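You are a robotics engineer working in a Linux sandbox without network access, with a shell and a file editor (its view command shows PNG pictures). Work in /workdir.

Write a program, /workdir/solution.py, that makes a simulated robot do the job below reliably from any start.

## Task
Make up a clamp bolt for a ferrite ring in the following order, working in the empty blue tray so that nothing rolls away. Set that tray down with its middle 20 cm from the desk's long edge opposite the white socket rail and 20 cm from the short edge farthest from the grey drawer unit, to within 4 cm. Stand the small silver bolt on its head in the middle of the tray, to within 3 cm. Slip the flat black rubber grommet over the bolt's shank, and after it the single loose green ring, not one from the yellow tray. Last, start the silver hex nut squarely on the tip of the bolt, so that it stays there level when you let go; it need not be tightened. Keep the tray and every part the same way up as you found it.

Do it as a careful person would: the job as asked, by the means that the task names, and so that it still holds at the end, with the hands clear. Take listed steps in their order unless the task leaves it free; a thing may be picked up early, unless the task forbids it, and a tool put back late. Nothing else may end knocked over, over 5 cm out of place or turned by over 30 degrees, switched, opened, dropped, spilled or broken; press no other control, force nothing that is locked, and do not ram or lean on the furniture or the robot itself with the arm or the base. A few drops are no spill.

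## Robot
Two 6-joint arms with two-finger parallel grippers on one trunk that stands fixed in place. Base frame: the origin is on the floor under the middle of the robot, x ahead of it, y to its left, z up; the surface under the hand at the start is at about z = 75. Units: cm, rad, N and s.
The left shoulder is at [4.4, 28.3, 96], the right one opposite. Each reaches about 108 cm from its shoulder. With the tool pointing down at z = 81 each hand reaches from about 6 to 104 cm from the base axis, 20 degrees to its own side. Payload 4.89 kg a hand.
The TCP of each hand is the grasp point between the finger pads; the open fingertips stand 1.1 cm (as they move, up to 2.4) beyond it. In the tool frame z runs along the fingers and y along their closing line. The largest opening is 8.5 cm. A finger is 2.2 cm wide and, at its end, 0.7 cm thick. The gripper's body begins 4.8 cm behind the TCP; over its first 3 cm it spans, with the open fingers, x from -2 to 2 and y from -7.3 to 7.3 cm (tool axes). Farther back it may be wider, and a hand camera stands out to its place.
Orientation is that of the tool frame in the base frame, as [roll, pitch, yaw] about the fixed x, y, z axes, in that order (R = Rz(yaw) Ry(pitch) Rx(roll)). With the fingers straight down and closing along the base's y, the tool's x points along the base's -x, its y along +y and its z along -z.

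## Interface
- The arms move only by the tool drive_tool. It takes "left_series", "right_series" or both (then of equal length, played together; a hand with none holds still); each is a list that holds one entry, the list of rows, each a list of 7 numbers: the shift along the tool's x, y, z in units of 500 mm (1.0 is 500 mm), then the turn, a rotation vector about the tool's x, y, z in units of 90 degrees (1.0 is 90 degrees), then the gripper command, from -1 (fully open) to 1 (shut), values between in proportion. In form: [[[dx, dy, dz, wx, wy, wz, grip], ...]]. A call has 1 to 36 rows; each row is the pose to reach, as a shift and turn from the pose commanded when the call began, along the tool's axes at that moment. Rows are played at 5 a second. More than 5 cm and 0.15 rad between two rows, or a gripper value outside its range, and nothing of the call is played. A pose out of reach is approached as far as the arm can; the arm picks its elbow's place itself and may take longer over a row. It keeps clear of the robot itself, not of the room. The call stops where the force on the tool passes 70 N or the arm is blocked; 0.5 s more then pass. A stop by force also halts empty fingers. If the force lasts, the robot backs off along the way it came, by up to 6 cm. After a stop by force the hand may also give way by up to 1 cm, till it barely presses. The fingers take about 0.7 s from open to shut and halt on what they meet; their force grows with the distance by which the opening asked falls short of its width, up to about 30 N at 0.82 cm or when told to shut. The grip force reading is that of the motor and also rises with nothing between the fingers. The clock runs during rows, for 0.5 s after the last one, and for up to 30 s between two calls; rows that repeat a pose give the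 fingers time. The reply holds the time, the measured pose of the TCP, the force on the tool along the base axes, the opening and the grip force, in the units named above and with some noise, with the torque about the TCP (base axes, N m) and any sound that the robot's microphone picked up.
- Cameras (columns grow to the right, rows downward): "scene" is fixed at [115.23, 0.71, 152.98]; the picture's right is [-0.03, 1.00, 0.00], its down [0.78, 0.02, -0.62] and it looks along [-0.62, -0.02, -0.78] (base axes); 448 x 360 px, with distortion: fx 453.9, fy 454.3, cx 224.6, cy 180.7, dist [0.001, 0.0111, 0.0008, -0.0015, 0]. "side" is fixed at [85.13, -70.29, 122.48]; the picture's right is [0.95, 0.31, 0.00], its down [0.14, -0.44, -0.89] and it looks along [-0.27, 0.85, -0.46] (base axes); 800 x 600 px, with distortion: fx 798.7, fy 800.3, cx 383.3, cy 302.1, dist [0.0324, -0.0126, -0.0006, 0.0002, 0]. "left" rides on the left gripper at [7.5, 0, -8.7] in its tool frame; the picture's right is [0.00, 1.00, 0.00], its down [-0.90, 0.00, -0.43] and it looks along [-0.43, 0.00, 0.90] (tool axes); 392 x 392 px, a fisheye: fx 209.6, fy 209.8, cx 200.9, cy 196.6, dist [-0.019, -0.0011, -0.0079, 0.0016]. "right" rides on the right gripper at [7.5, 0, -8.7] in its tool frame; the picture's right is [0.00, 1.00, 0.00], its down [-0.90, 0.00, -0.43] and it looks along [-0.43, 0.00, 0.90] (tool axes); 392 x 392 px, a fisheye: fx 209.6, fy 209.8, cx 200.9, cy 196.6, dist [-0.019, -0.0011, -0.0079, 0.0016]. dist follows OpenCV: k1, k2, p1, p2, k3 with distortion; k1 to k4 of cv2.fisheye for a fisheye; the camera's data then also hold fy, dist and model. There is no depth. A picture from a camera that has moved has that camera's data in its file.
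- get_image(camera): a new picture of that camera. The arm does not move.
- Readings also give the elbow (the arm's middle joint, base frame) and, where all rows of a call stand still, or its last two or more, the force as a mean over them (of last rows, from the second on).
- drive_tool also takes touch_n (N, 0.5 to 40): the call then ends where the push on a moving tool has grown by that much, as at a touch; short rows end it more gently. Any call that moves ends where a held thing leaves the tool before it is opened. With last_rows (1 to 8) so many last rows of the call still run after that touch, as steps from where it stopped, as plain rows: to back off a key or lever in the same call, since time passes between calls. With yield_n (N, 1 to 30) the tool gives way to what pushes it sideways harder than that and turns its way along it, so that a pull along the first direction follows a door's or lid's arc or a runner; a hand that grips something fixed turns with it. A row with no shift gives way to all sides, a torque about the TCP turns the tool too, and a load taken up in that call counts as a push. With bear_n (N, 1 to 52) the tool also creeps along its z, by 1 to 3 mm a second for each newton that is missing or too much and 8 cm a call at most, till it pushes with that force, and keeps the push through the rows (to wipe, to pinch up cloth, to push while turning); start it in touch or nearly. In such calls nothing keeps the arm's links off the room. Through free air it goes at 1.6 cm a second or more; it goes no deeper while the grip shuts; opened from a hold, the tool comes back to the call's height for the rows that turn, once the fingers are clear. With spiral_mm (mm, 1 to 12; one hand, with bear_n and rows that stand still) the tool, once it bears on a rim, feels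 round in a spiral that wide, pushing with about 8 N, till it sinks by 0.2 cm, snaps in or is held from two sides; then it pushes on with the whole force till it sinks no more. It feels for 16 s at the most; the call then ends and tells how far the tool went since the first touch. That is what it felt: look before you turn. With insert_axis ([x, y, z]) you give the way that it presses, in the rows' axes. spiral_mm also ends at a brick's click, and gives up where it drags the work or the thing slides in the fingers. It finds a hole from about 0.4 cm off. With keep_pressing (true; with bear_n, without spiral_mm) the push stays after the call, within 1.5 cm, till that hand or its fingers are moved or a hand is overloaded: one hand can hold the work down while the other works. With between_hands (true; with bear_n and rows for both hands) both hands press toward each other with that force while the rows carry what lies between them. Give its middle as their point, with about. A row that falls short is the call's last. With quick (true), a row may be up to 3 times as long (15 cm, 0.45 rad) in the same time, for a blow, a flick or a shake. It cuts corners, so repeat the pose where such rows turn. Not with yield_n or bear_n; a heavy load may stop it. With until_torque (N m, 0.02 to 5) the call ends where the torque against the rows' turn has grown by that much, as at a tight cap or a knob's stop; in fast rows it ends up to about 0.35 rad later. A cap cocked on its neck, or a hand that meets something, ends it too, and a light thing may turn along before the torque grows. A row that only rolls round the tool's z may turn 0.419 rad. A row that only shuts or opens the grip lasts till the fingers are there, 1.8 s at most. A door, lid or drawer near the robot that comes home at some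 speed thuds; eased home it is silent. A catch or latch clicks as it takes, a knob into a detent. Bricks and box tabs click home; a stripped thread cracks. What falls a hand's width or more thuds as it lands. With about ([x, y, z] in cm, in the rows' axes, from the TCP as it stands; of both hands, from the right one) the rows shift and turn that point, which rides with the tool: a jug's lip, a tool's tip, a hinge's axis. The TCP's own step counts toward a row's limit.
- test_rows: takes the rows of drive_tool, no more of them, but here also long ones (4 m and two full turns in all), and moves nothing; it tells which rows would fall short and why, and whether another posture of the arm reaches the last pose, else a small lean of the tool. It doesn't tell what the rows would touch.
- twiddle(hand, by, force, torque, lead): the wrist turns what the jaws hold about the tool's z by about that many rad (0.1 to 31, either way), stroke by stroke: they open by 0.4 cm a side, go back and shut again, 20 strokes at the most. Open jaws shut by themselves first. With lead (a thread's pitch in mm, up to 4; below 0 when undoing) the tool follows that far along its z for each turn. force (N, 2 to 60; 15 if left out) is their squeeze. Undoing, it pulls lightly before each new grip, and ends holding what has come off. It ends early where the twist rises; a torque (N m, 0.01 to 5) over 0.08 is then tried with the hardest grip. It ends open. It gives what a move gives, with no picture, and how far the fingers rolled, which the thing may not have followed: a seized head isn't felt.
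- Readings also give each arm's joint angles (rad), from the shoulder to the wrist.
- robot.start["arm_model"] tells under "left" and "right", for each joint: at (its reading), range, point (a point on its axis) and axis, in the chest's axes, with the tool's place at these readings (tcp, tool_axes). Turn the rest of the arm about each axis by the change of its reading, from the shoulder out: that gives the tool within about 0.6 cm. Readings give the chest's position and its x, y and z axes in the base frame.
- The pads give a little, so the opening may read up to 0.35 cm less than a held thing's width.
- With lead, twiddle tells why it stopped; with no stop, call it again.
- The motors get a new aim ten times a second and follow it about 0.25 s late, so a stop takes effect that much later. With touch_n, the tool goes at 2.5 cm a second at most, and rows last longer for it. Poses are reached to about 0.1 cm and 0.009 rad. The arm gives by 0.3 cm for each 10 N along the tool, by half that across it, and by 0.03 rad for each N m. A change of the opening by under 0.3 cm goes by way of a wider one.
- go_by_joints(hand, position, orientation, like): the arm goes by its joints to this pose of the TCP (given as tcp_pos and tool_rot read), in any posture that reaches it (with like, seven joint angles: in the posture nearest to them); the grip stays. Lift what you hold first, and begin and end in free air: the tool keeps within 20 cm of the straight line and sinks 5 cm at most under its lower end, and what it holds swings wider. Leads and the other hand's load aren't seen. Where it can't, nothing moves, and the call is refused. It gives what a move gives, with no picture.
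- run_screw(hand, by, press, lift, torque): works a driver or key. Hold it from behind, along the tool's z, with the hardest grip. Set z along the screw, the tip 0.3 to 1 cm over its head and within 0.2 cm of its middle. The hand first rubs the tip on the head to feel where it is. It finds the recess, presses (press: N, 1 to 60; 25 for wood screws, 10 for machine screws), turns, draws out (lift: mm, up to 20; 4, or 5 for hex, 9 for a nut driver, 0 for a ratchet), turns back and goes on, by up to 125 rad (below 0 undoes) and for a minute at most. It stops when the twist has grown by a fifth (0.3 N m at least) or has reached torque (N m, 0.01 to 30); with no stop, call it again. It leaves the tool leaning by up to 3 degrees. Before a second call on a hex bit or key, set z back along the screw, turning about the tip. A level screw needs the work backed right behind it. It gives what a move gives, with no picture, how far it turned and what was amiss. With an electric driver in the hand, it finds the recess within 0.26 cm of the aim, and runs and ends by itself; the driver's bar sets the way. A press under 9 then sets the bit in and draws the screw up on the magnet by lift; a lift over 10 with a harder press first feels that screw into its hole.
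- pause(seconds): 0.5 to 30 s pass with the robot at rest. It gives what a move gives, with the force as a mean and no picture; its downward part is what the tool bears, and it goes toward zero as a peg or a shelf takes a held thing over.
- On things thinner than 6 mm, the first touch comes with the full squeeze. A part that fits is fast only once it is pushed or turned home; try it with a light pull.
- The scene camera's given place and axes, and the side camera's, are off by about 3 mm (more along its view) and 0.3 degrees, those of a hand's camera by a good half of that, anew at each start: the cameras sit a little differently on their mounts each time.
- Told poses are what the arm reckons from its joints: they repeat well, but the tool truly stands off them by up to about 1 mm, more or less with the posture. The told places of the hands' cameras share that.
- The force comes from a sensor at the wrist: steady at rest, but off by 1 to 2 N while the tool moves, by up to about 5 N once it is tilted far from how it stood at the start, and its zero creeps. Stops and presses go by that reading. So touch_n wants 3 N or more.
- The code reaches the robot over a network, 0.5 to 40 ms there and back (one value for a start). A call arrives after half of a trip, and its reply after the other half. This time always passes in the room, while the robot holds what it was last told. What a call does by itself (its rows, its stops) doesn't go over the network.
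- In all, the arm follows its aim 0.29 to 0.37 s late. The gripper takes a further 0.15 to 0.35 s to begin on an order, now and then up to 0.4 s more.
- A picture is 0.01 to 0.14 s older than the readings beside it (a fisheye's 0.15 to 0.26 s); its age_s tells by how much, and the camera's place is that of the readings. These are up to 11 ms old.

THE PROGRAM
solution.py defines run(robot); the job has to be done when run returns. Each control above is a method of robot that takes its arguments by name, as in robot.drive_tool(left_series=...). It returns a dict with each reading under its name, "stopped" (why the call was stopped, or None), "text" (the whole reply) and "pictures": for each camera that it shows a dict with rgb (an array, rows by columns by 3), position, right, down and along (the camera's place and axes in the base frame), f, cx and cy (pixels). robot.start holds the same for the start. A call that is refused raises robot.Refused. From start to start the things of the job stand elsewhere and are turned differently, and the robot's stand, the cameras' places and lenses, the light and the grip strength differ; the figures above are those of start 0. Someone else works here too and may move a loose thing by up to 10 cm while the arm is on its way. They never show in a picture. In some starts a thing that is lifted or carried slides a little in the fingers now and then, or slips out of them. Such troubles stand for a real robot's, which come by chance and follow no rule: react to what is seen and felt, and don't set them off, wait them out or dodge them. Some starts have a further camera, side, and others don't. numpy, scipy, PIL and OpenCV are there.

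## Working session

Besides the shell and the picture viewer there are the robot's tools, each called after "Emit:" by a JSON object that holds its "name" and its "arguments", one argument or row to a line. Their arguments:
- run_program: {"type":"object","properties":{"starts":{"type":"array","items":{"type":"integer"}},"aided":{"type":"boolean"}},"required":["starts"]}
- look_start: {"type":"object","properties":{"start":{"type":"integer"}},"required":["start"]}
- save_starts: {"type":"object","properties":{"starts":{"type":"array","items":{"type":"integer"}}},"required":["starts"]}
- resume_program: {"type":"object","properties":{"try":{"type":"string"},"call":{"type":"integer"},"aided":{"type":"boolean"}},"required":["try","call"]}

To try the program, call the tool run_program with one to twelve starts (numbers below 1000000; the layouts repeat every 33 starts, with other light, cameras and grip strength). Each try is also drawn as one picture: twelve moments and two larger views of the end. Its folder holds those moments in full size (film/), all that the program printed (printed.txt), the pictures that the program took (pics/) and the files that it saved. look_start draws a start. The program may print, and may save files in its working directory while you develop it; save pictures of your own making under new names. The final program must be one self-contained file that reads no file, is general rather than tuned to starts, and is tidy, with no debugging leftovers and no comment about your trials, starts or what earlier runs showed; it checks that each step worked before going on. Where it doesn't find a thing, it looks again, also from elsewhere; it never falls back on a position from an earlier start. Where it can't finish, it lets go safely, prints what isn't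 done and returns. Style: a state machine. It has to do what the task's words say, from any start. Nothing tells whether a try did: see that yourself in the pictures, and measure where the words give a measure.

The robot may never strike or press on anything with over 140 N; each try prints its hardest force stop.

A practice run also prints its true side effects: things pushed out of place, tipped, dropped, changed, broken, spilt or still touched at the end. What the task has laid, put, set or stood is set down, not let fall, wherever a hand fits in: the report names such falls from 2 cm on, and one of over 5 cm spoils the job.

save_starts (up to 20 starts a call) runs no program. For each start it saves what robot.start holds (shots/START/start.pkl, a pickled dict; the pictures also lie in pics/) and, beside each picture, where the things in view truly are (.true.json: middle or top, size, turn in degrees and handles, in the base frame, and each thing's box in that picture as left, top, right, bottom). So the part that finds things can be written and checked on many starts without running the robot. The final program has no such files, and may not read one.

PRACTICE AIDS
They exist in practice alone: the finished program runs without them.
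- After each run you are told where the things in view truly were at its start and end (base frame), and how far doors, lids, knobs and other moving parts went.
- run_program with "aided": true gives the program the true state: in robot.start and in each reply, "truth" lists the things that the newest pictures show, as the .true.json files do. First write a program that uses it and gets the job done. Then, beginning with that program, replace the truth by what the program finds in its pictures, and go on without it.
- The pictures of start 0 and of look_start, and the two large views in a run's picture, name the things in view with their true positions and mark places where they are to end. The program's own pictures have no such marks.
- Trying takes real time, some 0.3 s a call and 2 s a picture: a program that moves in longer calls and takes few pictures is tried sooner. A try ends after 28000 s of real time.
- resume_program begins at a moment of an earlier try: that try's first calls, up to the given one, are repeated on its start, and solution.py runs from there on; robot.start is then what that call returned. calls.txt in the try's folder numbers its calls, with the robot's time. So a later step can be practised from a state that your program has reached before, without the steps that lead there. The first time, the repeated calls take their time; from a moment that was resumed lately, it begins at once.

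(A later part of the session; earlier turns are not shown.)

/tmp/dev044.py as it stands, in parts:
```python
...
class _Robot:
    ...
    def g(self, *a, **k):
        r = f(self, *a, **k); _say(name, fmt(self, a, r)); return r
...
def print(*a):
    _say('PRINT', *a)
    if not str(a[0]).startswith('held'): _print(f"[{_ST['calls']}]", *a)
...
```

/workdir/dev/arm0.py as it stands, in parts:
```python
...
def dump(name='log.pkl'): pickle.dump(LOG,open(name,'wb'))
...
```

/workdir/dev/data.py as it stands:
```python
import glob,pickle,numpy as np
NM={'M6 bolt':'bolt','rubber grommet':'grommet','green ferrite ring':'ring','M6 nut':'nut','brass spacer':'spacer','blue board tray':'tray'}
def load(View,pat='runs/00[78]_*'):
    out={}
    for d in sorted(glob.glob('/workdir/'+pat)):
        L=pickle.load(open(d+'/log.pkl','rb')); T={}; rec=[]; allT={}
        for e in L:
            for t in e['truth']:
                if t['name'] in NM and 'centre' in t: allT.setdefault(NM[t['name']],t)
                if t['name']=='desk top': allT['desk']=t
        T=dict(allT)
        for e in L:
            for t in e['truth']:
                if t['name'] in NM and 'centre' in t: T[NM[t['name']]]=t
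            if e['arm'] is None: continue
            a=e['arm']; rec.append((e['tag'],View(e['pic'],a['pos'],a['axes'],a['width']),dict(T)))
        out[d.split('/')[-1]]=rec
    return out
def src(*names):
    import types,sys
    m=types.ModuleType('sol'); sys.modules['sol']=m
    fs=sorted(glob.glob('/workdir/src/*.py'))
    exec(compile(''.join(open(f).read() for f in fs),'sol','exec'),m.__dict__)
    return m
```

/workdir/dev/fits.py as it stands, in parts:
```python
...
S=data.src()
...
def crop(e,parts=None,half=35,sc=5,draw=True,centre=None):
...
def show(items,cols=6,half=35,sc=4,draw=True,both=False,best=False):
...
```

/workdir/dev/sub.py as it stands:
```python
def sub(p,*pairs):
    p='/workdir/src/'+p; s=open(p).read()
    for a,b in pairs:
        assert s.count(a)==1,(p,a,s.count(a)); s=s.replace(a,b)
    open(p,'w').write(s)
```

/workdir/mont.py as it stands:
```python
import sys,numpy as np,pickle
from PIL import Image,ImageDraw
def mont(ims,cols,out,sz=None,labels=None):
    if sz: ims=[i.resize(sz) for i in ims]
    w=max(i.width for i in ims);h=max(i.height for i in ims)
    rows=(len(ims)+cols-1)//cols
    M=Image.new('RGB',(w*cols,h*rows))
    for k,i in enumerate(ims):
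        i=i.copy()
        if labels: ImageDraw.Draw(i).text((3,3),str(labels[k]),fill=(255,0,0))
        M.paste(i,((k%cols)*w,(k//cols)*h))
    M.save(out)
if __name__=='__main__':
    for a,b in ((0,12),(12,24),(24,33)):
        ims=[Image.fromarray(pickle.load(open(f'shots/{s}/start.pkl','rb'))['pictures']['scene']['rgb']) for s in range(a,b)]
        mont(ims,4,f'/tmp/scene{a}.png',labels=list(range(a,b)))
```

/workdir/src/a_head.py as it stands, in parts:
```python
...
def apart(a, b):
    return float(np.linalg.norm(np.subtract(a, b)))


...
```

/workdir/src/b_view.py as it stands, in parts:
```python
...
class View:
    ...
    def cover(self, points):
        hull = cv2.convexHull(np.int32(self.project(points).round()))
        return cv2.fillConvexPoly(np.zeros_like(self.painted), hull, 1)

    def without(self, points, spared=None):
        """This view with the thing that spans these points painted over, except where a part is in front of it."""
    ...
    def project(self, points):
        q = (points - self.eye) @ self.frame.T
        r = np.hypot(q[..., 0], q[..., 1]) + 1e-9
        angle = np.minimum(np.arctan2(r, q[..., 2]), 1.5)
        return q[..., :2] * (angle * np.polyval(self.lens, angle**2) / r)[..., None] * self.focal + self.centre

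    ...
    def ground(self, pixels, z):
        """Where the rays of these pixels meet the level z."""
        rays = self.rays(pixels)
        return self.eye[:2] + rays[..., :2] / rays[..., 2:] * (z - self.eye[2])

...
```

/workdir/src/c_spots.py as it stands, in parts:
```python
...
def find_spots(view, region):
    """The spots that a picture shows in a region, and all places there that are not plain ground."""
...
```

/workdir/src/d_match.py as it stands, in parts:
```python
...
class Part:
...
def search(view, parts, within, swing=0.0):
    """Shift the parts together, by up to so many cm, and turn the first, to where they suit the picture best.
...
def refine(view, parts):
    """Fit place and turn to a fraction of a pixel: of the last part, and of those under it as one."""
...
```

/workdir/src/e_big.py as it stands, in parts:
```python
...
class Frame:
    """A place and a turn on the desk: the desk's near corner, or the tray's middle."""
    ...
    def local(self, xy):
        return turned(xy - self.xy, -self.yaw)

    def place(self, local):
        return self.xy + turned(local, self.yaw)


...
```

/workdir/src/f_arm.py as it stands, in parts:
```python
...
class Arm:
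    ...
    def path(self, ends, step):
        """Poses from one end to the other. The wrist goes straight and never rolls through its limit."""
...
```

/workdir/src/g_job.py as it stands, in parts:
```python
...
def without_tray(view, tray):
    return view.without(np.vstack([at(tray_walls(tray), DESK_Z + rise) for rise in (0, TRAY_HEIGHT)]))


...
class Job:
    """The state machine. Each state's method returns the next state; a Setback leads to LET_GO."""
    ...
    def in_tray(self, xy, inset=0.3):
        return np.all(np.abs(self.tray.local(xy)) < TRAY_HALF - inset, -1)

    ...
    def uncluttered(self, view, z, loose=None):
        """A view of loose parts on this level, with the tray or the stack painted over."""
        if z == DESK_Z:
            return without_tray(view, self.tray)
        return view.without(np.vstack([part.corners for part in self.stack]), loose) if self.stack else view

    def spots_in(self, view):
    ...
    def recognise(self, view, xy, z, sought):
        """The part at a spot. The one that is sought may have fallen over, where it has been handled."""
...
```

```bash
cd /workdir; cut -c1-190 runs/060_start699/trace.txt | head -120; cat src/d_match.py
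```

```text
[3 404s] find_desk () -> SURVEY b(61.7,-6.9,75.7,T97) g(92.7,11.1,75.2) n(95.4,-17.5,75.2) r(88.7,-24.3,75.5) t(66.6,-3.0,76.1)
[5 406s] inspect () -> STAND_BOLT b(61.7,-6.9,75.7,T97) g(92.7,11.1,75.2) n(95.4,-17.5,75.2) r(88.7,-24.3,75.5) t(66.6,-3.0,76.1)
[7 410s]   #2 locate/look_closely/look_at fallen bolt(61.71,-6.57) m0.85
[7 410s] locate ('bolt',) fallen bolt [61.71 -6.57] m0.82
[7 410s] stand_bolt () -> SWEEP_CORNER b(61.7,-6.9,75.7,T97) g(92.7,11.1,75.2) n(95.4,-17.5,75.2) r(88.7,-24.3,75.5) t(66.6,-3.0,76.1)
[9 412s]   #3 locate/look_closely/look_at fallen bolt(63.76,-9.66) m0.70
[33 462s] scan (0.0,)
[35 466s]   #15 locate/look_closely/look_at fallen bolt(61.87,-6.56) m0.87
[35 466s] locate ('bolt',) fallen bolt [61.87 -6.56] m0.83
[39 485s] lower right None at [59.25 -6.71 78.91] F[0.6, 0.3, -0.3] h1.62 t0.00
[41 492s] lower right None at [59.27 -6.72 77.8 ] F[0.8, -0.6, 0.0] h1.63 t0.00
[48 504s] inspect () -> STAND_BOLT b(63.6,-7.0,75.7,T97) g(92.7,11.1,75.2) n(95.4,-17.5,75.2) r(88.7,-24.3,75.5) t(66.7,-3.0,76.1)
[50 510s]   #18 locate/look_closely/look_at bolt(63.54,-7.38) m0.62
[50 510s]   #18 locate/look_closely/look_at fallen bolt(63.71,-9.44) m0.83
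[52 514s]   #19 locate/look_closely/look_at bolt(95.36,-17.32) m0.85
[52 514s]   #19 locate/look_closely/look_at nut(95.41,-17.32) m0.94
[54 517s]   #20 locate/look_closely/look_at spacer(97.06,-2.06) m0.90
[58 530s]   #22 locate/look_closely/look_at spacer(72.17,2.96) m0.39
[58 530s]   #22 locate/look_closely/look_at bolt(72.33,2.72) m0.47
[58 530s]   #22 locate/look_closely/look_at nut(72.35,2.73) m0.41
[60 533s]   #23 locate/look_closely/look_at spacer(58.98,2.11) m0.54
[60 533s]   #23 locate/look_closely/look_at nut(58.78,1.85) m0.15
[87 599s] scan (0.0,)
[89 604s]   #36 locate/look_closely/look_at fallen bolt(63.83,-9.28) m0.87
[91 606s]   #37 locate/look_closely/look_at spacer(72.82,3.07) m0.51
[94 616s]   #38 locate/look_closely/look_at bolt(95.47,-17.44) m0.81
[94 616s]   #38 locate/look_closely/look_at nut(95.50,-17.44) m0.90
[96 622s]   #39 locate/look_closely/look_at spacer(58.07,-7.03) m0.38
[98 624s]   #40 locate/look_closely/look_at spacer(58.76,1.36) m0.29
[100 628s]   #41 locate/look_closely/look_at spacer(58.97,3.64) m0.31
[102 632s]   #42 locate/look_closely/look_at spacer(97.01,-2.08) m0.89
[104 638s]   #43 locate/look_closely/look_at bolt(88.04,-40.65) m0.56
[104 638s]   #43 locate/look_closely/look_at nut(87.82,-40.71) m0.50
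[124 684s] scan (9.0,)
[126 690s]   #53 locate/look_closely/look_at fallen bolt(63.60,-9.47) m0.90
[132 710s]   #55 locate/look_closely/look_at spacer(94.99,-17.48) m0.74
[132 710s]   #55 locate/look_closely/look_at bolt(95.31,-17.50) m0.63
[132 710s]   #55 locate/look_closely/look_at nut(95.28,-17.49) m0.86
[134 716s]   #56 locate/look_closely/look_at spacer(101.47,-19.26) m0.38
[136 718s]   #57 locate/look_closely/look_at bolt(103.22,-17.67) m0.45
[138 721s]   #58 locate/look_closely/look_at bolt(104.86,-17.56) m0.54
[138 721s]   #58 locate/look_closely/look_at nut(105.01,-17.64) m0.50
[140 728s]   #59 locate/look_closely/look_at spacer(72.45,-10.01) m0.36
[142 730s]   #60 locate/look_closely/look_at spacer(72.44,-9.99) m0.31
[142 730s] PRINT STAND_BOLT: the bolt is nowhere to be seen
[144 734s] let_go () -> INSPECT b(63.6,-7.0,75.7,T97) g(92.7,11.1,75.2) n(95.4,-17.5,75.2) r(88.7,-24.3,75.5) t(66.7,-3.0,76.1)
[146 736s] inspect () -> STAND_BOLT b(63.6,-7.0,75.7,T97) g(92.7,11.1,75.2) n(95.4,-17.5,75.2) r(88.7,-24.3,75.5) t(66.7,-3.0,76.1)
[148 741s]   #62 locate/look_closely/look_at fallen bolt(63.62,-6.85) m0.91
[148 741s] locate ('bolt',) fallen bolt [63.62 -6.85] m0.89
[152 754s]   #63 stand_bolt/pick/measure fallen bolt(64.21,-8.61) m0.82
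[152 754s] PRINT STAND_BOLT: the fallen bolt is no longer where it was
[154 759s] let_go () -> INSPECT b(63.6,-7.0,75.7,T97) g(92.7,11.1,75.2) n(95.4,-17.5,75.2) r(88.7,-24.3,75.5) t(66.7,-3.0,76.1)
[156 762s] inspect () -> STAND_BOLT b(63.6,-7.0,75.7,T97) g(92.7,11.1,75.2) n(95.4,-17.5,75.2) r(88.7,-24.3,75.5) t(66.7,-3.0,76.1)
[158 770s]   #65 locate/look_closely/look_at bolt(64.30,-7.15) m0.94
[158 770s]   #65 locate/look_closely/look_at fallen bolt(63.79,-6.73) m0.95
[158 770s] locate ('bolt',) fallen bolt [63.79 -6.73] m0.95
[161 779s]   #66 stand_bolt/pick/measure fallen bolt(63.57,-7.24) m0.94
[163 788s] lower left 0.19 at [63.51 -5.53 77.53] F[0.3, -1.6, 2.5] h1.61 t-0.95
[166 798s] close True w0.55 gf23.2
[166 798s] pick fallen bolt left h7.89 t-0.95 al0.3 turns1 -> [63.54 -7.24] b(63.5,-7.0,75.7,T99) g(92.7,11.1,75.2) n(95.4,-17.5,75.2) r(88.7,-24.3,75.5) t(66.7,-3.0,76.1)
[171 828s] lower left -0.11 at [65.29 -2.41 77.98] F[-1.3, -1.4, 0.7] h-0.52 t0.50
[172 830s] SLIDE bolt [ 0.27 -0.1  -0.03] tilt 0 w 1.6
[173 832s] stand_bolt () -> INSPECT b(66.5,-3.2,76.2) g(92.7,11.1,75.2) n(95.4,-17.5,75.2) r(88.7,-24.3,75.5) t(66.7,-3.0,76.1)
[182 853s]   #69 inspect/find_stack/opposite_views bolt(66.39,-3.12) m0.82
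[182 853s]   #69 inspect/find_stack/opposite_views bolt(66.42,-3.14) grommet(66.42,-3.15) m0.70
[182 853s]   #69 inspect/find_stack/opposite_views bolt(66.53,-3.12) m0.78
[182 853s]   #69 inspect/find_stack/opposite_views bolt(66.55,-3.14) grommet(66.44,-3.13) m0.78
[182 853s] read_stack b[-0.16  0.06]m0.78 par [0.14 0.  ] axis [66.62 -3.18] bias [0. 0. 0.]
[182 853s] inspect () -> ADD_GROMMET b(66.5,-3.2,76.2) g(92.7,11.1,75.2) n(95.4,-17.5,75.2) r(88.7,-24.3,75.5) t(66.7,-3.0,76.1)
[184 861s] PRINT Not done: grommet, ring, nut
@dataclass(frozen=True)
class Part:
    kind: str
    xy: np.ndarray
    z: float = DESK_Z  # the level that it stands on
    yaw: float = 0.0  # where a corner of its hexagon points, or the length of a fallen part
    match: float = 0.0  # the share of the picture's detail that its shape explains

    @property
    def fallen(self):
        return self.kind != name_of(self.kind)

    @property
    def corners(self):
        return np.vstack([prism.corners(self.yaw) for prism in SHAPES[self.kind]]) + at(self.xy, self.z)


class Patch:
    """The bit of a picture around some parts. It explains the pixels by the parts' faces,
    each of whatever colour suits best, so that only their outlines count and not the light."""

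    FINE = 2

    def __init__(self, view, parts, margin=3):
        self.view = view
        corners = np.vstack([part.corners for part in parts])
        outline = view.project(corners)
        self.low = np.floor(outline.min(0)).astype(int) - margin - 2
        self.size = np.ceil(outline.max(0)).astype(int) + margin + 3 - self.low
        steps = [low + (np.arange(n * self.FINE) + 0.5) / self.FINE - 0.5 for low, n in zip(self.low, self.size)]
        rays = view.rays(np.stack(np.meshgrid(*steps), -1))
        self.slopes = np.float32(rays[..., :2] / np.minimum(rays[..., 2:], -0.05))
        self.grain = 1.2 * apart(corners.mean(0), view.eye) / view.focal[0] / self.FINE
        hull = np.zeros(self.size[::-1], np.uint8)
        cv2.fillConvexPoly(hull, cv2.convexHull(np.int32(np.round(outline - self.low))), 1)
        self.grid = np.stack(np.meshgrid(*map(np.arange, self.size)), -1) + self.low
        self.mask = cv2.distanceTransform(1 - hull, cv2.DIST_L2, 3) <= margin - 0.5
        self.palette = view.palette(corners.mean(0))
        clear = self.mask & (cv2.remap(view.painted, np.float32(self.grid), None, cv2.INTER_NEAREST) == 0)
        if clear.sum() > self.mask.sum() / 2:
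            self.mask = clear
        self.u, self.v = np.meshgrid(*(np.linspace(-1, 1, n, dtype=np.float32) for n in self.size))
        self.ground = [np.ones_like(self.u), self.u, self.v, self.u**2, self.v**2, self.u * self.v]

    def disc(self, part, radius):
        """The pixels within this radius of the middle of a part's top."""
        return np.linalg.norm(self.view.ground(self.grid, part.corners[:, 2].max()) - part.xy, axis=-1) < radius

    def pixels(self, spread=0):
        """The colours under the mask, for each shift of it by up to spread pixels."""
        size = self.size + 2 * spread
        middle = self.low - spread + (size - 1) / 2
        crop = cv2.getRectSubPix(self.view.rgb, tuple(size.tolist()), tuple(middle.tolist()), patchType=cv2.CV_32F)
        return sliding_window_view(light(crop) @ self.palette.T, self.mask.shape, (0, 1))[..., self.mask]

    def faces(self, parts, softness):
        """How much of each pixel each face takes up, found by slicing the parts from the top down."""
        slices = []
        for i, part in enumerate(parts):
            for j, prism in enumerate(SHAPES[part.kind]):
                for z in np.linspace(prism.top, prism.foot, int((prism.top - prism.foot) / 0.18) + 2):
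                    slices.append((z, (i, 0 if prism.dull else j), part, prism))
        covered, faces = np.zeros(self.slopes.shape[:2], np.float32), {}
        for z, key, part, prism in sorted(slices, key=lambda s: -s[0] - s[2].z):
            xy = self.slopes * np.float32(part.z + z - self.view.eye[2]) + np.float32(self.view.eye[:2] - part.xy)
            radius, depth = np.hypot(xy[..., 0], xy[..., 1]), -prism.outside(xy, part.yaw)
            if prism.hole:
                depth = np.minimum(depth, radius - prism.hole)
            new = np.maximum(np.clip(depth / self.grain + 0.5, 0, 1) - covered, 0)
            covered += new
            bore = (radius < (prism.radius + prism.hole) / 2) & (prism.hole > 0)
            shares = {"top": new} if z == prism.top else {"wall": new * ~bore, "bore": new * bore}
            if z == prism.foot:
                shares["through"] = (1 - covered) * bore
            for name, share in ({"dull": new} if prism.dull else shares).items():
                if prism.hole or name not in ("bore", "through"):
                    faces[*key, name] = faces.get((*key, name), 0) + share
        faces["rest"] = 1 - covered
        size, sigma = tuple(self.size.tolist()), softness * self.FINE
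        return {k: cv2.resize(blur(f, sigma), size, interpolation=cv2.INTER_AREA) for k, f in faces.items()}

    def basis(self, parts, softness=1.0):
        faces = self.faces(parts, softness)
        rest = faces.pop("rest")
        columns = [rest * g for g in self.ground]
        for (_, _, name), share in faces.items():
            columns += [share * g for g in self.ground[:{"top": 3, "wall": 2}.get(name, 1)]]
        return np.stack([c[self.mask] for c in columns], 1).astype(float)

    @staticmethod
    def left_over(pixels, basis):
        gram = basis.T @ basis + 1e-3 * np.eye(basis.shape[1])
        return pixels - pixels @ basis @ np.linalg.solve(gram, basis.T)

    def unexplained(self, pixels, parts=(), softness=1.0):
        plain = np.stack([g[self.mask] for g in self.ground], 1).astype(float)
        noise = 3e-5 * (self.palette**2).sum() * self.mask.sum()
        return (self.left_over(pixels, self.basis(parts, softness) if parts else plain) ** 2).sum((-1, -2)) + noise

    def share_explained(self, pixels, parts, softness=1.0):
        return 1 - self.unexplained(pixels, parts, softness) / self.unexplained(pixels)


def search(view, parts, within, swing=0.0):
    """Shift the parts together, by up to so many cm, and turn the first, to where they suit the picture best.
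    It turns about the point that lies swing behind its middle."""
    lead = parts[0]
    place, sides = at(lead.xy, lead.z + 0.4), SHAPES[lead.kind][0].sides
    spread = int(np.ceil(within * view.focal[0] / apart(place, view.eye)))
    yaws = lead.yaw + np.arange({0: 1, 4: 18, 6: 3}[sides]) * np.pi / 9
    trials = [[replace(lead, xy=lead.xy + swing * (unit(yaw) - unit(lead.yaw)), yaw=yaw), *parts[1:]] for yaw in yaws]
    patch = Patch(view, sum(trials, []))
    pixels = patch.pixels(spread)
    detail = patch.unexplained(pixels)
    scores = np.array([1 - patch.unexplained(pixels, trial) / detail for trial in trials])
    weights = detail**0.6 if lead.fallen else 1.0  # or else a long part is matched to one end of itself
    k, dv, du = np.unravel_index((scores * weights).argmax(), scores.shape)
    shift = view.ground(view.project(place) + [du - spread, dv - spread], place[2]) - lead.xy
    found = [replace(p, xy=p.xy + shift, match=float(scores[k, dv, du])) for p in trials[k]]
    if lead.kind == "fallen bolt" and not swing:  # a glaring head suits any yaw, so the shank is sought all around it
        return search(view, found, 0.4, 0.8)
    return found


def refine(view, parts):
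    """Fit place and turn to a fraction of a pixel: of the last part, and of those under it as one."""
    patch = Patch(view, parts)
    pixels = patch.pixels()[0, 0]

    def moved(q):
        steps = [q[1:4]] * (len(parts) - 1) + [q[-3:]]
        return [replace(p, xy=p.xy + d[:2], yaw=p.yaw + 2 * d[2]) for p, d in zip(parts, steps)]

    def miss(q):
        return np.append(patch.left_over(pixels, patch.basis(moved(q), 1 + 2 * q[0])), 0.02 * q)

    def slopes(q):
        here = miss(q)
        return np.stack([(miss(q + 0.004 * e) - here) / 0.004 for e in np.eye(len(q))], 1)

    limit = np.array([0.3] + [0.4] * 3 * len(parts[:2]))
    q = least_squares(miss, 0 * limit, slopes, (-limit, limit), x_scale=0.05, xtol=3e-3, ftol=1e-3, max_nfev=12).x
    match = float(patch.share_explained(pixels, moved(q), 1 + 2 * q[0]))
    return [replace(p, match=match) for p in moved(q)]


def colours(view, part):
    """The colour of a part's top faces and that of its surroundings."""
    patch = Patch(view, [part], 4)
    patch.palette = np.eye(3)
    faces, pixels = patch.faces([part], 1.0), patch.pixels()[0, 0] ** (1 / 1.4)
    top = sum(share for key, share in faces.items() if key[-1] in ("top", "dull"))
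    return [pixels @ w / (w.sum() + 1e-9) + 0.02 for w in (top[patch.mask] ** 4, faces["rest"][patch.mask] ** 4)]


def colour_suits(view, part):
    top, rest = colours(view, part)
    red, green, blue = top
    brassy, greenish = (green - blue) / (green + blue), green > 1.08 * max(red, blue)
    if part.kind == "ring":
        in_yellow_tray = rest[1] > max(0.8 * rest[0], 1.7 * rest[2])
        return greenish and not in_yellow_tray
    if name_of(part.kind) == "grommet" and part.z > DESK_Z:
        return top.max() < min(0.7 * rest.max(), 2.0 * top.min()) and not greenish
    if name_of(part.kind) == "grommet":
        return top.mean() < min(0.62 * rest.mean(), 0.5) and top.max() < 1.6 * top.min() and not greenish
    if part.kind == "spacer":
        return brassy > 0.025 and green < 1.02 * red < 1.5 * green or top.min() > 0.8  # glare makes brass white
    if part.fallen:  # it mirrors what is around it
        return not greenish
    return brassy < 0.07 and top.max() < 1.33 * top.min() and top.mean() > 0.55 * rest.mean()


def identify(view, xy, z, kinds):
    """The kind of part that a spot is likeliest to be. Only what has plain ground around it counts."""
    fits = []
    for kind in kinds:
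        part, = search(view, [Part(kind, np.array(xy, float), z)], 1.0)
        if part.match > 0.3 and colour_suits(view, part):
            part, = refine(view, [part])
            wide = Patch(view, [part], 10 if z == DESK_Z else 6)
            fits.append(replace(part, match=float(wide.share_explained(wide.pixels()[0, 0], [part]))))
    best = max(fits, key=lambda p: p.match, default=None)
    return best if best and best.match > LEAST_MATCH[best.kind] else None


def gain(patch, parts, fewer):
    """How much of what the fewer parts leave unexplained is explained by these."""
    pixels = patch.pixels()[0, 0]
    return float(1 - patch.unexplained(pixels, parts) / patch.unexplained(pixels, fewer))


def polish(part, score, steps):
    """Shift and turn a part by ever smaller steps to where it scores best."""
    for step in steps:
        part = max((replace(part, xy=part.xy + step * np.array(d)) for d in product((0, -1, 1), repeat=2)), key=score)
        if part.kind == "nut":
            part = max((replace(part, yaw=part.yaw + 2.6 * step * k) for k in (0, -1, 1, 2)), key=score)
    return part


def find_ring(view, ring, nut):
    """The ring near this place, or None. It is sought by its hue, and fitted by its outer edges."""
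    hues = view.hues()
    ring, = search(hues, [ring], 1.2)
    red, green, blue = colours(hues, ring)[0]
    if ring.match < 0.5 or green < 1.03 * max(red, blue):
        return None
    patch = Patch(view, [ring], 6)
    for steps in ((0.2, 0.1), (0.1, 0.05, 0.025)):
        patch.mask = patch.disc(ring, 1.6) & ~patch.disc(ring, 0.85) & ~patch.disc(replace(nut, xy=ring.xy), 0.75)
        ring = polish(ring, lambda part: patch.share_explained(patch.pixels()[0, 0], [part]), steps)
    return ring


def find_tip(view, bolt, ring):
    """The bolt, by the end of it that shines in the ring's dark bore."""
    patch = Patch(view, [ring])
    patch.mask = patch.disc(ring, 0.66)
    pixels = patch.pixels()[0, 0]

    def score(part):
        faces = patch.faces([part, ring], 1.0)
        tip, shank, rim = faces[0, 1, "top"], faces[0, 1, "wall"], faces[1, 0, "top"]
        columns = [patch.ground[0], tip, rim, *(shank * g for g in patch.ground[:4])]
        return -(patch.left_over(pixels, np.stack([c[patch.mask] for c in columns], 1).astype(float)) ** 2).sum()

    bolt = max((replace(bolt, xy=ring.xy + 0.1 * np.array(d)) for d in product(range(-3, 4), repeat=2)), key=score)
    return polish(bolt, score, (0.05, 0.025, 0.012))


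def find_nut(view, stack, nut):
    """The nut wherever on top of the stack it suits best, with its gain as the match."""
    ring = stack[-1]
    nuts = [replace(nut, xy=ring.xy + 0.2 * np.array(d)) for d in product(range(-5, 6), repeat=2) if np.hypot(*d) < 5.2]
    patch = Patch(view, [*nuts, ring])

    def score(part):
        return patch.share_explained(patch.pixels()[0, 0], [*stack, part])

    patch.mask = patch.disc(ring, 1.0)
    nut = max(nuts, key=score)
    patch.mask |= patch.disc(nut, 0.72)
    nut = polish(nut, score, (0.1, 0.05, 0.025, 0.012))
    return replace(nut, match=gain(patch, [*stack, nut], stack))


def upper_stack(view, xy):
    """The stack around a ring that a picture shows near a place. The nut's gain tells whether that is there."""
    bolt, grommet, ring, nut = (Part(kind, xy, TRAY_FLOOR + seat) for kind, seat in SEATS.items())
    ring = find_ring(view, ring, nut)
    if not ring:
        return []
    bolt = find_tip(view, bolt, ring)
    stack = [bolt, replace(grommet, xy=bolt.xy), ring]
    return [*stack, find_nut(view, stack, nut)]


def lower_stack(view, xy):
    """The bolt that a picture shows near a place, and the grommet, whose gain tells whether that is there."""
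    parts = [Part(kind, xy, TRAY_FLOOR + SEATS[kind]) for kind in ("bolt", "grommet")]
    one, two = (refine(view, search(view, parts[:count], 1.2)) for count in (1, 2))
    grommet = replace(two[1], match=gain(Patch(view, one + two, 2), two, one))
    bolt = two[0] if grommet.match > LEAST_GAIN else one[0]
    return [bolt, grommet] if bolt.match > 0.6 else []


def read_stack(views, xy, within):
    """The parts that two opposite views show stacked near a place, and how far apart the views put them."""
    for read, verdict in ((upper_stack, np.mean), (lower_stack, min)):
        first, second = (read(view, xy) for view in views)
        if first and second and apart(first[-2].xy, second[-2].xy) < within:
            stack = [replace(a, xy=(a.xy + b.xy) / 2, match=min(a.match, b.match)) for a, b in zip(first, second)]
            whole = verdict([first[-1].match, second[-1].match]) > LEAST_GAIN
            return stack if whole else stack[:-1], second[-2].xy - first[-2].xy
    return [], None
```

```bash
cd /workdir; export OMP_NUM_THREADS=1 OPENBLAS_NUM_THREADS=1; cat dev/fits.py; cat dev/showlog.py; cat src/b_view.py src/c_spots.py
```

```text
import sys,pickle,numpy as np,cv2
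sys.path.insert(0,'/workdir'); sys.path.insert(0,'/workdir/dev')
from mont import mont
from PIL import Image
import data
S=data.src()
def view(e): a=e['arm']; return S.View(e['pic'],a['pos'],a['axes'],a['width'],a.get('bias',np.zeros(3)))
def crop(e,parts=None,half=35,sc=5,draw=True,centre=None):
    v=view(e); parts=parts if parts is not None else [S.Part(**p) for f in e['fits'][:1] for p in f]
    c=v.project(S.at(parts[0].xy,parts[0].z+.6)).astype(int) if parts else np.array([200,200])
    if centre is not None: c=np.array(centre)
    im=np.array(Image.fromarray(v.rgb).crop((c[0]-half,c[1]-half,c[0]+half,c[1]+half)).resize((2*half*sc,)*2,Image.BICUBIC))
    for p in parts if draw else []:
        for q in S.SHAPES[p.kind]:
            sides,r,hole,foot,top=q.sides,q.radius,q.hole,q.foot,q.top
            if sides==4:
                uv=(v.project(q.corners(p.yaw)+S.at(p.xy,p.z))-(c-half)+.5)*sc-.5
                cv2.polylines(im,[cv2.convexHull(np.int32(uv*16))],True,(255,0,0),1,cv2.LINE_AA,4); continue
            for rr,z,n in ((r,top,sides),(r,foot,sides),(hole,top,0)):
                if not rr: continue
                a=p.yaw+np.arange(n or 40)*2*np.pi/(n or 40); R=rr/np.cos(np.pi/n) if n else rr
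                uv=(v.project(S.at(p.xy+R*np.stack([np.cos(a),np.sin(a)],1),p.z+z))-(c-half)+.5)*sc-.5
                cv2.polylines(im,[np.int32(uv*16)],True,(255,0,0) if z==top else (255,255,0),1,cv2.LINE_AA,4)
    return Image.fromarray(im)
def show(items,cols=6,half=35,sc=4,draw=True,both=False,best=False):
    ims=[];lab=[]
    for run,idx in items:
        L=pickle.load(open(f'/workdir/runs/{run}/log.pkl','rb'))
        for i in idx:
            e=L[i]; f=(max(e['fits'],key=lambda g:g[0]['match']) if best else e['fits'][-1]) if e['fits'] else []
            for d in ((False,True) if both else (draw,)):
                ims.append(crop(e,[S.Part(**p) for p in f],half,sc,d)); lab.append(f"{run[4:]} #{i} {e['tag'][-14:]}")
    mont(ims,cols,'/tmp/v.png',labels=lab)
import sys,pickle,numpy as np
sys.path.insert(0,'/workdir')
from mont import mont
from PIL import Image
def show(path,sel=None,crop=None,scale=1,cols=4,out='/tmp/v.png'):
    L=pickle.load(open(path,'rb'))
    ims=[];lab=[]
    for i,e in enumerate(L):
        if sel is not None and i not in sel: continue
        im=Image.fromarray(e['pic']['rgb'])
        if crop: im=im.crop(crop)
        if scale!=1: im=im.resize((int(im.width*scale),int(im.height*scale)),Image.BICUBIC)
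        ims.append(im);lab.append(f"{i} {e['tag']}")
    mont(ims,cols,out,labels=lab)
def light(rgb):
    return (np.float32(rgb) / 255) ** 1.4


class View:
    """One picture of a hand camera, with the pose and the opening of that hand."""

    def __init__(self, picture, tcp, axes, opening, bias=(0.0, 0.0, 0.0)):
        self.rgb = np.ascontiguousarray(picture["rgb"], np.uint8)
        self.eye = np.array(picture["position"], float) - axes @ bias
        u, _, vt = np.linalg.svd(np.array([picture[k] for k in ("right", "down", "along")], float))
        self.frame = u @ vt
        self.focal = np.array([picture["f"], picture.get("fy", picture["f"])])
        self.centre = np.array([picture["cx"], picture["cy"]])
        self.lens = np.append(np.array(picture.get("dist", np.zeros(4)))[3::-1], 1.0)
        self.tcp, self.axes, self.opening = tcp, axes, opening
        self.painted = np.zeros(self.rgb.shape[:2], np.uint8)

    def cover(self, points):
        hull = cv2.convexHull(np.int32(self.project(points).round()))
        return cv2.fillConvexPoly(np.zeros_like(self.painted), hull, 1)

    def without(self, points, spared=None):
        """This view with the thing that spans these points painted over, except where a part is in front of it."""
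        view = copy(self)
        view.painted = cv2.dilate(self.cover(points), np.ones((5, 5), np.uint8))
        if spared:
            view.painted &= 1 - self.cover(spared.corners)
        surroundings = cv2.medianBlur(cv2.inpaint(self.rgb, view.painted, 3, cv2.INPAINT_TELEA), 61)
        view.rgb = np.where(view.painted[..., None], surroundings, self.rgb)
        return view

    def hues(self):
        """This view without its light and shade."""
        view = copy(self)
        view.rgb = np.uint8(np.clip(self.rgb - self.rgb.mean(-1, keepdims=True) + 128, 0, 255))
        return view

    def palette(self, point):
        """Weights for colours that discount the hues in which the ground around a point varies, as wood does."""
        crop = cv2.getRectSubPix(self.rgb, (71, 71), tuple(self.project(point).tolist()))
        usual = grain = (light(crop) - light(cv2.medianBlur(crop, 51))).reshape(-1, 3)
        for _ in range(4):
            spread, hues = np.linalg.eigh(np.cov(usual.T) + 2e-5 * np.eye(3))
            usual = grain[((grain @ hues) ** 2 / spread).sum(1) < 9]
        return np.float32(hues * np.sqrt((spread[0] + 2e-4) / (spread + 2e-4))).T

    def project(self, points):
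        q = (points - self.eye) @ self.frame.T
        r = np.hypot(q[..., 0], q[..., 1]) + 1e-9
        angle = np.minimum(np.arctan2(r, q[..., 2]), 1.5)
        return q[..., :2] * (angle * np.polyval(self.lens, angle**2) / r)[..., None] * self.focal + self.centre

    def rays(self, pixels):
        m = (pixels - self.centre) / self.focal
        r = np.hypot(m[..., 0], m[..., 1]) + 1e-9
        angle = r
        for _ in range(5):
            angle = r / np.polyval(self.lens, angle**2)
        return np.concatenate([m * (np.sin(angle) / r)[..., None], np.cos(angle)[..., None]], -1) @ self.frame

    def ground(self, pixels, z):
        """Where the rays of these pixels meet the level z."""
        rays = self.rays(pixels)
        return self.eye[:2] + rays[..., :2] / rays[..., 2:] * (z - self.eye[2])

    def shows(self, points):
        """Whether these points are in the picture and not behind the gripper."""
        uv = self.project(points)
        size = np.array(self.rgb.shape[1::-1])
        inside = np.all((uv > 1) & (uv < size - 2), -1)
        inside &= np.linalg.norm(uv - self.centre, axis=-1) < 0.54 * size[0]
        eye, d = (self.eye - self.tcp) @ self.axes, (points - self.eye) @ self.axes
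        per_x = d[..., 1:] / np.maximum(-d[..., :1], 1e-6)
        front, back, body = (eye[1:] + per_x * (eye[0] - x) for x in (FINGER_HALF, -FINGER_HALF, 2.0))
        past_tips = (front[..., 1] > fingertip(self.opening) + 0.5) | (d[..., 0] >= 0)
        between = (np.abs(back[..., 0]) < self.opening / 2) & (body[..., 1] > -3.3)
        return inside & (past_tips | between)

    def from_above(self, low, high, z, cell):
        """The level z between two corners, as an image indexed by [x, y]: (colours, seen, places)."""
        xy = np.stack(np.meshgrid(*(np.arange(a, b, cell) for a, b in zip(low, high)), indexing="ij"), -1)
        uv = self.project(at(xy, z)).astype(np.float32)
        return cv2.remap(self.rgb, uv, None, cv2.INTER_LINEAR), self.shows(at(xy, z)), xy


def blur(image, sigma):
    return cv2.GaussianBlur(np.asarray(image, np.float32), (0, 0), sigma)


@dataclass(frozen=True)
class Spot:
    """Something small that stands out in one picture."""

    xy: np.ndarray
    colour: str  # None if it can't be told
    weight: float  # 1 for a clear spot with nothing around it


def find_spots(view, region):
    """The spots that a picture shows in a region, and all places there that are not plain ground."""
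    cell, span = 0.15, 1.1 * (view.eye[2] - DESK_Z) + 4
    rgb, seen, xy = view.from_above(view.eye[:2] - span, view.eye[:2] + span, DESK_Z + 0.4, cell)
    seen &= region(xy)
    desk = seen & (np.linalg.norm(xy - view.eye[:2], axis=-1) < span)
    if desk.sum() < 2000:
        return [], np.zeros((0, 2))
    nearby = (blur(rgb * seen[..., None], 8) + 1e-3 * np.median(rgb[desk], 0)) / (blur(seen, 8)[..., None] + 1e-3)
    rgb[~seen] = nearby[~seen]
    colour, ground = blur(rgb, 0.8) + 20, np.float32(cv2.medianBlur(rgb, 31)) + 20
    contrast = np.log(colour / ground)
    usual = contrast[desk]
    for _ in range(3):
        whiten = np.linalg.inv(np.linalg.cholesky(np.cov(usual.T) + 2e-5 * np.eye(3))).T
        usual = usual[((usual @ whiten) ** 2).sum(-1) < 12]
    odd = np.float32(((contrast @ whiten) ** 2).sum(-1) * seen)
    energy = np.sqrt(blur(odd, 0.25 / cell))
    r = np.hypot(*np.mgrid[-22:23, -22:23]) * cell
    collar = np.float32((r > 2.0) & (r < 3.3))
    seen = cv2.erode(np.uint8(seen), np.ones((7, 7), np.uint8)) > 0
    busy, shown = (cv2.filter2D(np.float32(mask), -1, collar) for mask in (seen & (energy > 4), seen))
    crowding = busy / (shown + 1)
    spots = []
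    for i, j in np.argwhere((energy == cv2.dilate(energy, np.uint8(r < 2.0))) & (energy > 3.5) & desk & seen):
        near = np.linalg.norm(xy - xy[i, j], axis=-1) < 2.0
        share = np.maximum(odd[near] - 0.3 * energy[i, j] ** 2, 0)
        share /= share.sum()
        red, green, blue = tint = share @ colour[near]
        if green > 1.06 * max(red, blue):
            name = "green"
        elif tint.mean() < 0.62 * ground[i, j].mean():
            name = "black"
        else:
            name = "silver" if max(red / blue, blue / red) < 1.1 * ground[i, j, 0] / ground[i, j, 2] else "other"
        middle = np.round(share @ np.argwhere(near)).astype(int)
        weight = min((energy[i, j] - 3) / 7, 1) * np.exp(-crowding[tuple(middle)] / 0.3)
        spots.append(Spot(share @ xy[near], name, float(weight)))
    return spots, xy[desk & seen & (energy > 6)]
```

```bash
cd /workdir; export OMP_NUM_THREADS=1 OPENBLAS_NUM_THREADS=1; python - <<'E'
import sys; sys.path.insert(0,'dev')
from fits import *
show([('060_start699',[2,3,15,18,36,53,62,63,65,66])],cols=5,half=50,sc=3)
E
```

```text
(no output)
```

View /tmp/v.png

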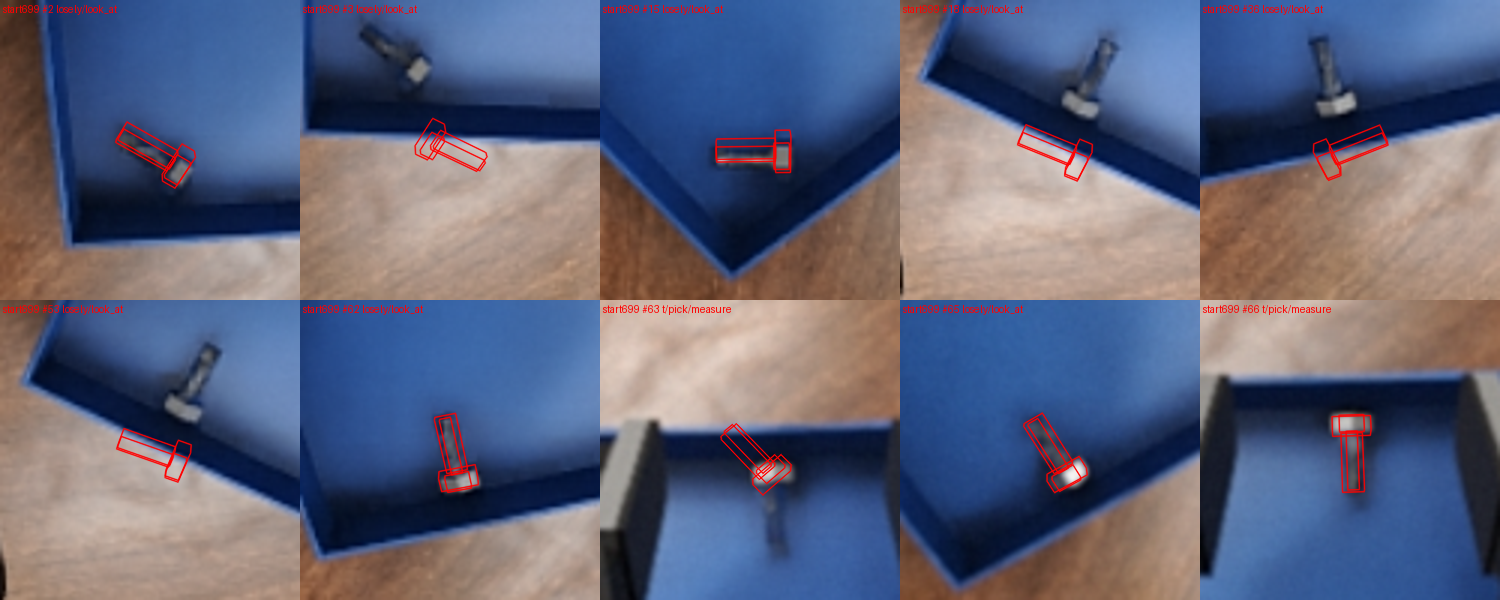

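```bash
cd /workdir; export OMP_NUM_THREADS=1 OPENBLAS_NUM_THREADS=1; python - <<'E'
import sys; sys.path.insert(0,'dev')
from sub import sub
sub('b_view.py',
('''        self.painted = np.zeros(self.rgb.shape[:2], np.uint8)

''','''        self.painted = np.zeros(self.rgb.shape[:2], np.uint8)
        self.region = None  # tells which places a part can be at

    def confined(self, region):
        view = copy(self)
        view.region = region
        return view

'''))
sub('d_match.py',
('''    k, dv, du = np.unravel_index((scores * weights).argmax(), scores.shape)
    shift = view.ground(view.project(place) + [du - spread, dv - spread], place[2]) - lead.xy
    found = [replace(p, xy=p.xy + shift, match=float(scores[k, dv, du])) for p in trials[k]]
''','''    steps = np.stack(np.meshgrid(*[np.arange(-spread, spread + 1)] * 2), -1)
    shifts = view.ground(view.project(place) + steps, place[2]) - lead.xy
    if view.region:
        scores = scores * [view.region(trial[0].xy + shifts) for trial in trials]
    k, dv, du = np.unravel_index((scores * weights).argmax(), scores.shape)
    found = [replace(p, xy=p.xy + shifts[dv, du], match=float(scores[k, dv, du])) for p in trials[k]]
'''))
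sub('g_job.py',
('''            return without_tray(view, self.tray)
        return view.without(''','''            return without_tray(view, self.tray)
        view = view.confined(lambda xy: self.in_tray(xy, 0.55))
        return view.without('''))
E
cat dev/data.py | head -20; grep -n "class Frame" -A14 src/e_big.py
cat > /tmp/t1.py <<'E'
import sys; sys.path.insert(0,'/workdir/dev')
from fits import *
L=pickle.load(open('/workdir/runs/060_start699/log.pkl','rb'))
J=S.Job.__new__(S.Job); J.tray=S.Frame(np.array([66.7,-3.0]),np.radians(-177)); J.stack=[]; J.mishaps=[]
ims=[];lab=[]
for i in [2,3,15,18,36,53,62,63,65,66]:
    e=L[i]; v=view(e); t=np.array(e['T']['bolt']['centre'][:2])
    u=J.uncluttered(v,S.TRAY_FLOOR)
    if 'measure' in e['tag']:
        p=S.refine(u,S.search(u,[S.Part('fallen bolt',t,S.TRAY_FLOOR,1.6)],0.7))[0]
    else:
        sp=S.find_spots(u,J.in_tray)[0]
        seed=min((s.xy for s in sp if S.apart(s.xy,t)<2),key=lambda p:S.apart(p,t),default=t)
        p=J.recognise(u,seed,S.TRAY_FLOOR,'bolt')
    print(i,t,p)
    ims.append(crop(e,[p] if p else [S.Part('nut',t,75.2)],50,3,bool(p))); lab.append(str(i))
mont(ims,5,'/tmp/v.png',labels=lab)
E
python /tmp/t1.py
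```

```text
import glob,pickle,numpy as np
NM={'M6 bolt':'bolt','rubber grommet':'grommet','green ferrite ring':'ring','M6 nut':'nut','brass spacer':'spacer','blue board tray':'tray'}
def load(View,pat='runs/00[78]_*'):
    out={}
    for d in sorted(glob.glob('/workdir/'+pat)):
        L=pickle.load(open(d+'/log.pkl','rb')); T={}; rec=[]; allT={}
        for e in L:
            for t in e['truth']:
                if t['name'] in NM and 'centre' in t: allT.setdefault(NM[t['name']],t)
                if t['name']=='desk top': allT['desk']=t
        T=dict(allT)
        for e in L:
            for t in e['truth']:
                if t['name'] in NM and 'centre' in t: T[NM[t['name']]]=t
            if e['arm'] is None: continue
            a=e['arm']; rec.append((e['tag'],View(e['pic'],a['pos'],a['axes'],a['width']),dict(T)))
        out[d.split('/')[-1]]=rec
    return out
def src(*names):
    import types,sys
2:class Frame:
3-    """A place and a turn on the desk: the desk's near corner, or the tray's middle."""
4-
5-    xy: np.ndarray
6-    yaw: float
7-
8-    def local(self, xy):
9-        return turned(xy - self.xy, -self.yaw)
10-
11-    def place(self, local):
12-        return self.xy + turned(local, self.yaw)
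13-
14-
15-def find_corner(view):
16-    """The desk's corner that points at the robot, with the desk in its first quadrant."""
2 [61.7 -6.9] Part(kind='fallen bolt', xy=array([61.70547623, -6.57078711]), z=75.2, yaw=np.float64(2.6033199347376494), match=0.822447744171909)
3 [61.7 -6.9] Part(kind='fallen bolt', xy=array([61.68330759, -6.64246522]), z=75.2, yaw=np.float64(2.6254588222650166), match=0.8163073472793176)
15 [61.7 -6.9] Part(kind='fallen bolt', xy=array([61.86127745, -6.55815085]), z=75.2, yaw=np.float64(2.5094961512987912), match=0.8284583491194036)
18 [63.6 -7. ] None
36 [63.6 -7. ] Part(kind='fallen bolt', xy=array([63.60327286, -6.83956103]), z=75.2, yaw=np.float64(1.6211098420645946), match=0.9010761087432235)
53 [63.6 -7. ] None
62 [63.6 -7. ] Part(kind='fallen bolt', xy=array([63.61809964, -6.8510482 ]), z=75.2, yaw=np.float64(1.602414147276367), match=0.8906676576350772)
63 [63.6 -7. ] Part(kind='fallen bolt', xy=array([63.00935003, -7.6821172 ]), z=75.2, yaw=np.float64(2.4519098840076485), match=0.9265494731907035)
65 [63.6 -7. ] Part(kind='fallen bolt', xy=array([63.79420542, -6.7329987 ]), z=75.2, yaw=np.float64(7.890120958509274), match=0.9520281468310814)
66 [63.6 -7. ] Part(kind='fallen bolt', xy=array([63.59630095, -7.23142788]), z=75.2, yaw=np.float64(1.612938489015419), match=0.9370276363651588)
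```

View /tmp/v.png

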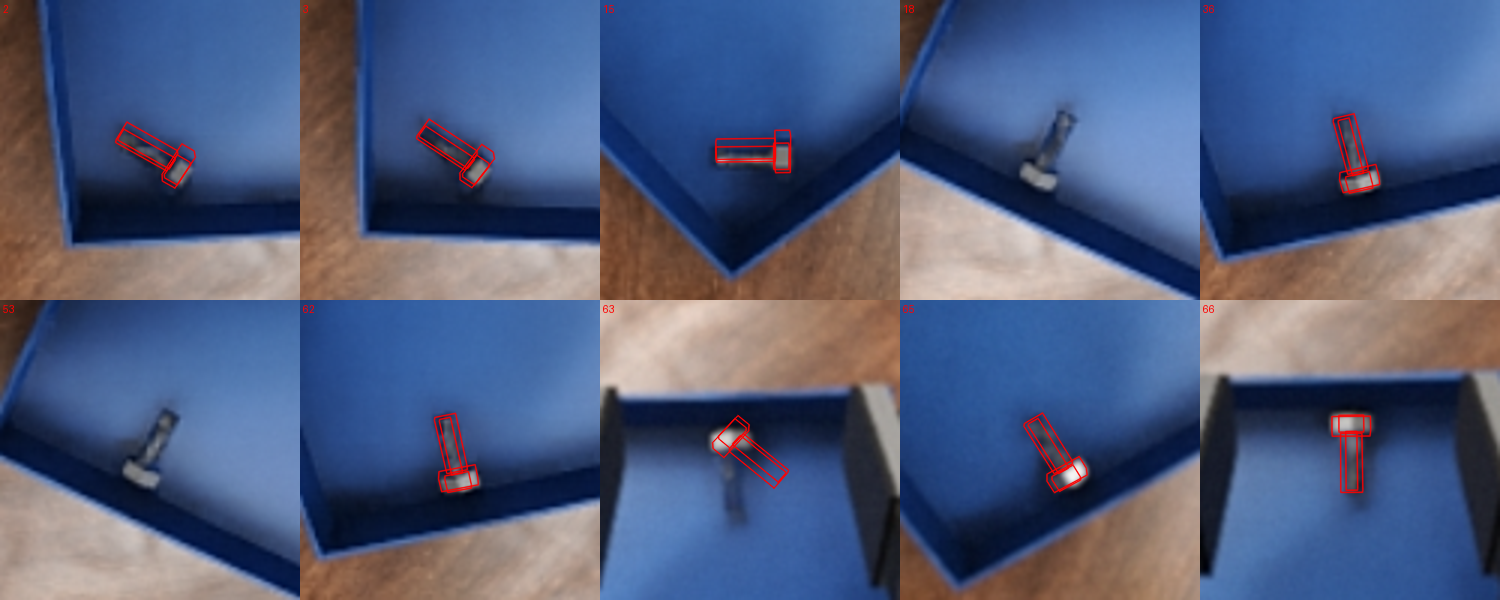

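```bash
cd /workdir; export OMP_NUM_THREADS=1 OPENBLAS_NUM_THREADS=1; cat > /tmp/t2.py <<'E'
import sys,glob; sys.path.insert(0,'/workdir/dev')
from fits import *
from copy import copy
from scipy.ndimage import distance_transform_edt
def within(v,points):
    w=copy(v); idx=distance_transform_edt(1-v.cover(points),return_distances=False,return_indices=True); w.rgb=np.ascontiguousarray(v.rgb[tuple(idx)]); return w
items=[]
for f in sorted(glob.glob('/workdir/runs/*/log.pkl')):
    if int(f.split('/')[3][:3])<28: continue
    L=pickle.load(open(f,'rb'))
    if not isinstance(L,list): continue
    for i,e in enumerate(L):
        T=e.get('T',{})
        if 'tray' not in T or not e['fits'] or not('look_closely' in e['tag'] or 'measure' in e['tag']): continue
        tray=S.Frame(np.array(T['tray']['centre'][:2]),np.radians(T['tray'].get('yaw',T['tray'].get('turn',0))))
        for k in S.SEATS:
            if k not in T: continue
            t=np.array(T[k]['centre'][:2]); l=np.abs(tray.local(t))
            if np.all(l<S.TRAY_HALF-.4) and np.any(l>S.TRAY_HALF-2.6) and T[k]['centre'][2]<76.3 and any(S.apart(g[0]['xy'],t)<4 for g in e['fits']):
                items.append((f.split('/')[3],i,k,e,tray))
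print(len(items)); print(items[0][3]['T']['tray'])
pickle.dump([(a,b,c,d,(e.xy,e.yaw)) for a,b,c,d,e in items],open('/tmp/wall.pkl','wb'))
from collections import Counter
print(Counter((a,c) for a,b,c,d,e in items))
E
python /tmp/t2.py
```

```text
121
{'name': 'blue board tray', 'centre': [63.9, -7.1, 76.1], 'size': [15.0, 11.0, 2.2], 'yaw': 170.0, 'tilt': 0, 'foot_top_z': [75.0, 77.2]}
Counter({('042_start6', 'nut'): 20, ('059_start699', 'bolt'): 15, ('029_start0', 'grommet'): 14, ('043_start9', 'grommet'): 10, ('060_start699', 'bolt'): 10, ('043_start2', 'nut'): 9, ('030_start12', 'nut'): 8, ('032_start222', 'grommet'): 8, ('034_start383', 'nut'): 6, ('043_start3', 'nut'): 4, ('030_start0', 'bolt'): 3, ('029_start12', 'nut'): 2, ('029_start6', 'ring'): 2, ('033_start225', 'bolt'): 2, ('042_start1', 'nut'): 2, ('042_start6', 'ring'): 2, ('043_start2', 'grommet'): 2, ('043_start2', 'ring'): 2})
```

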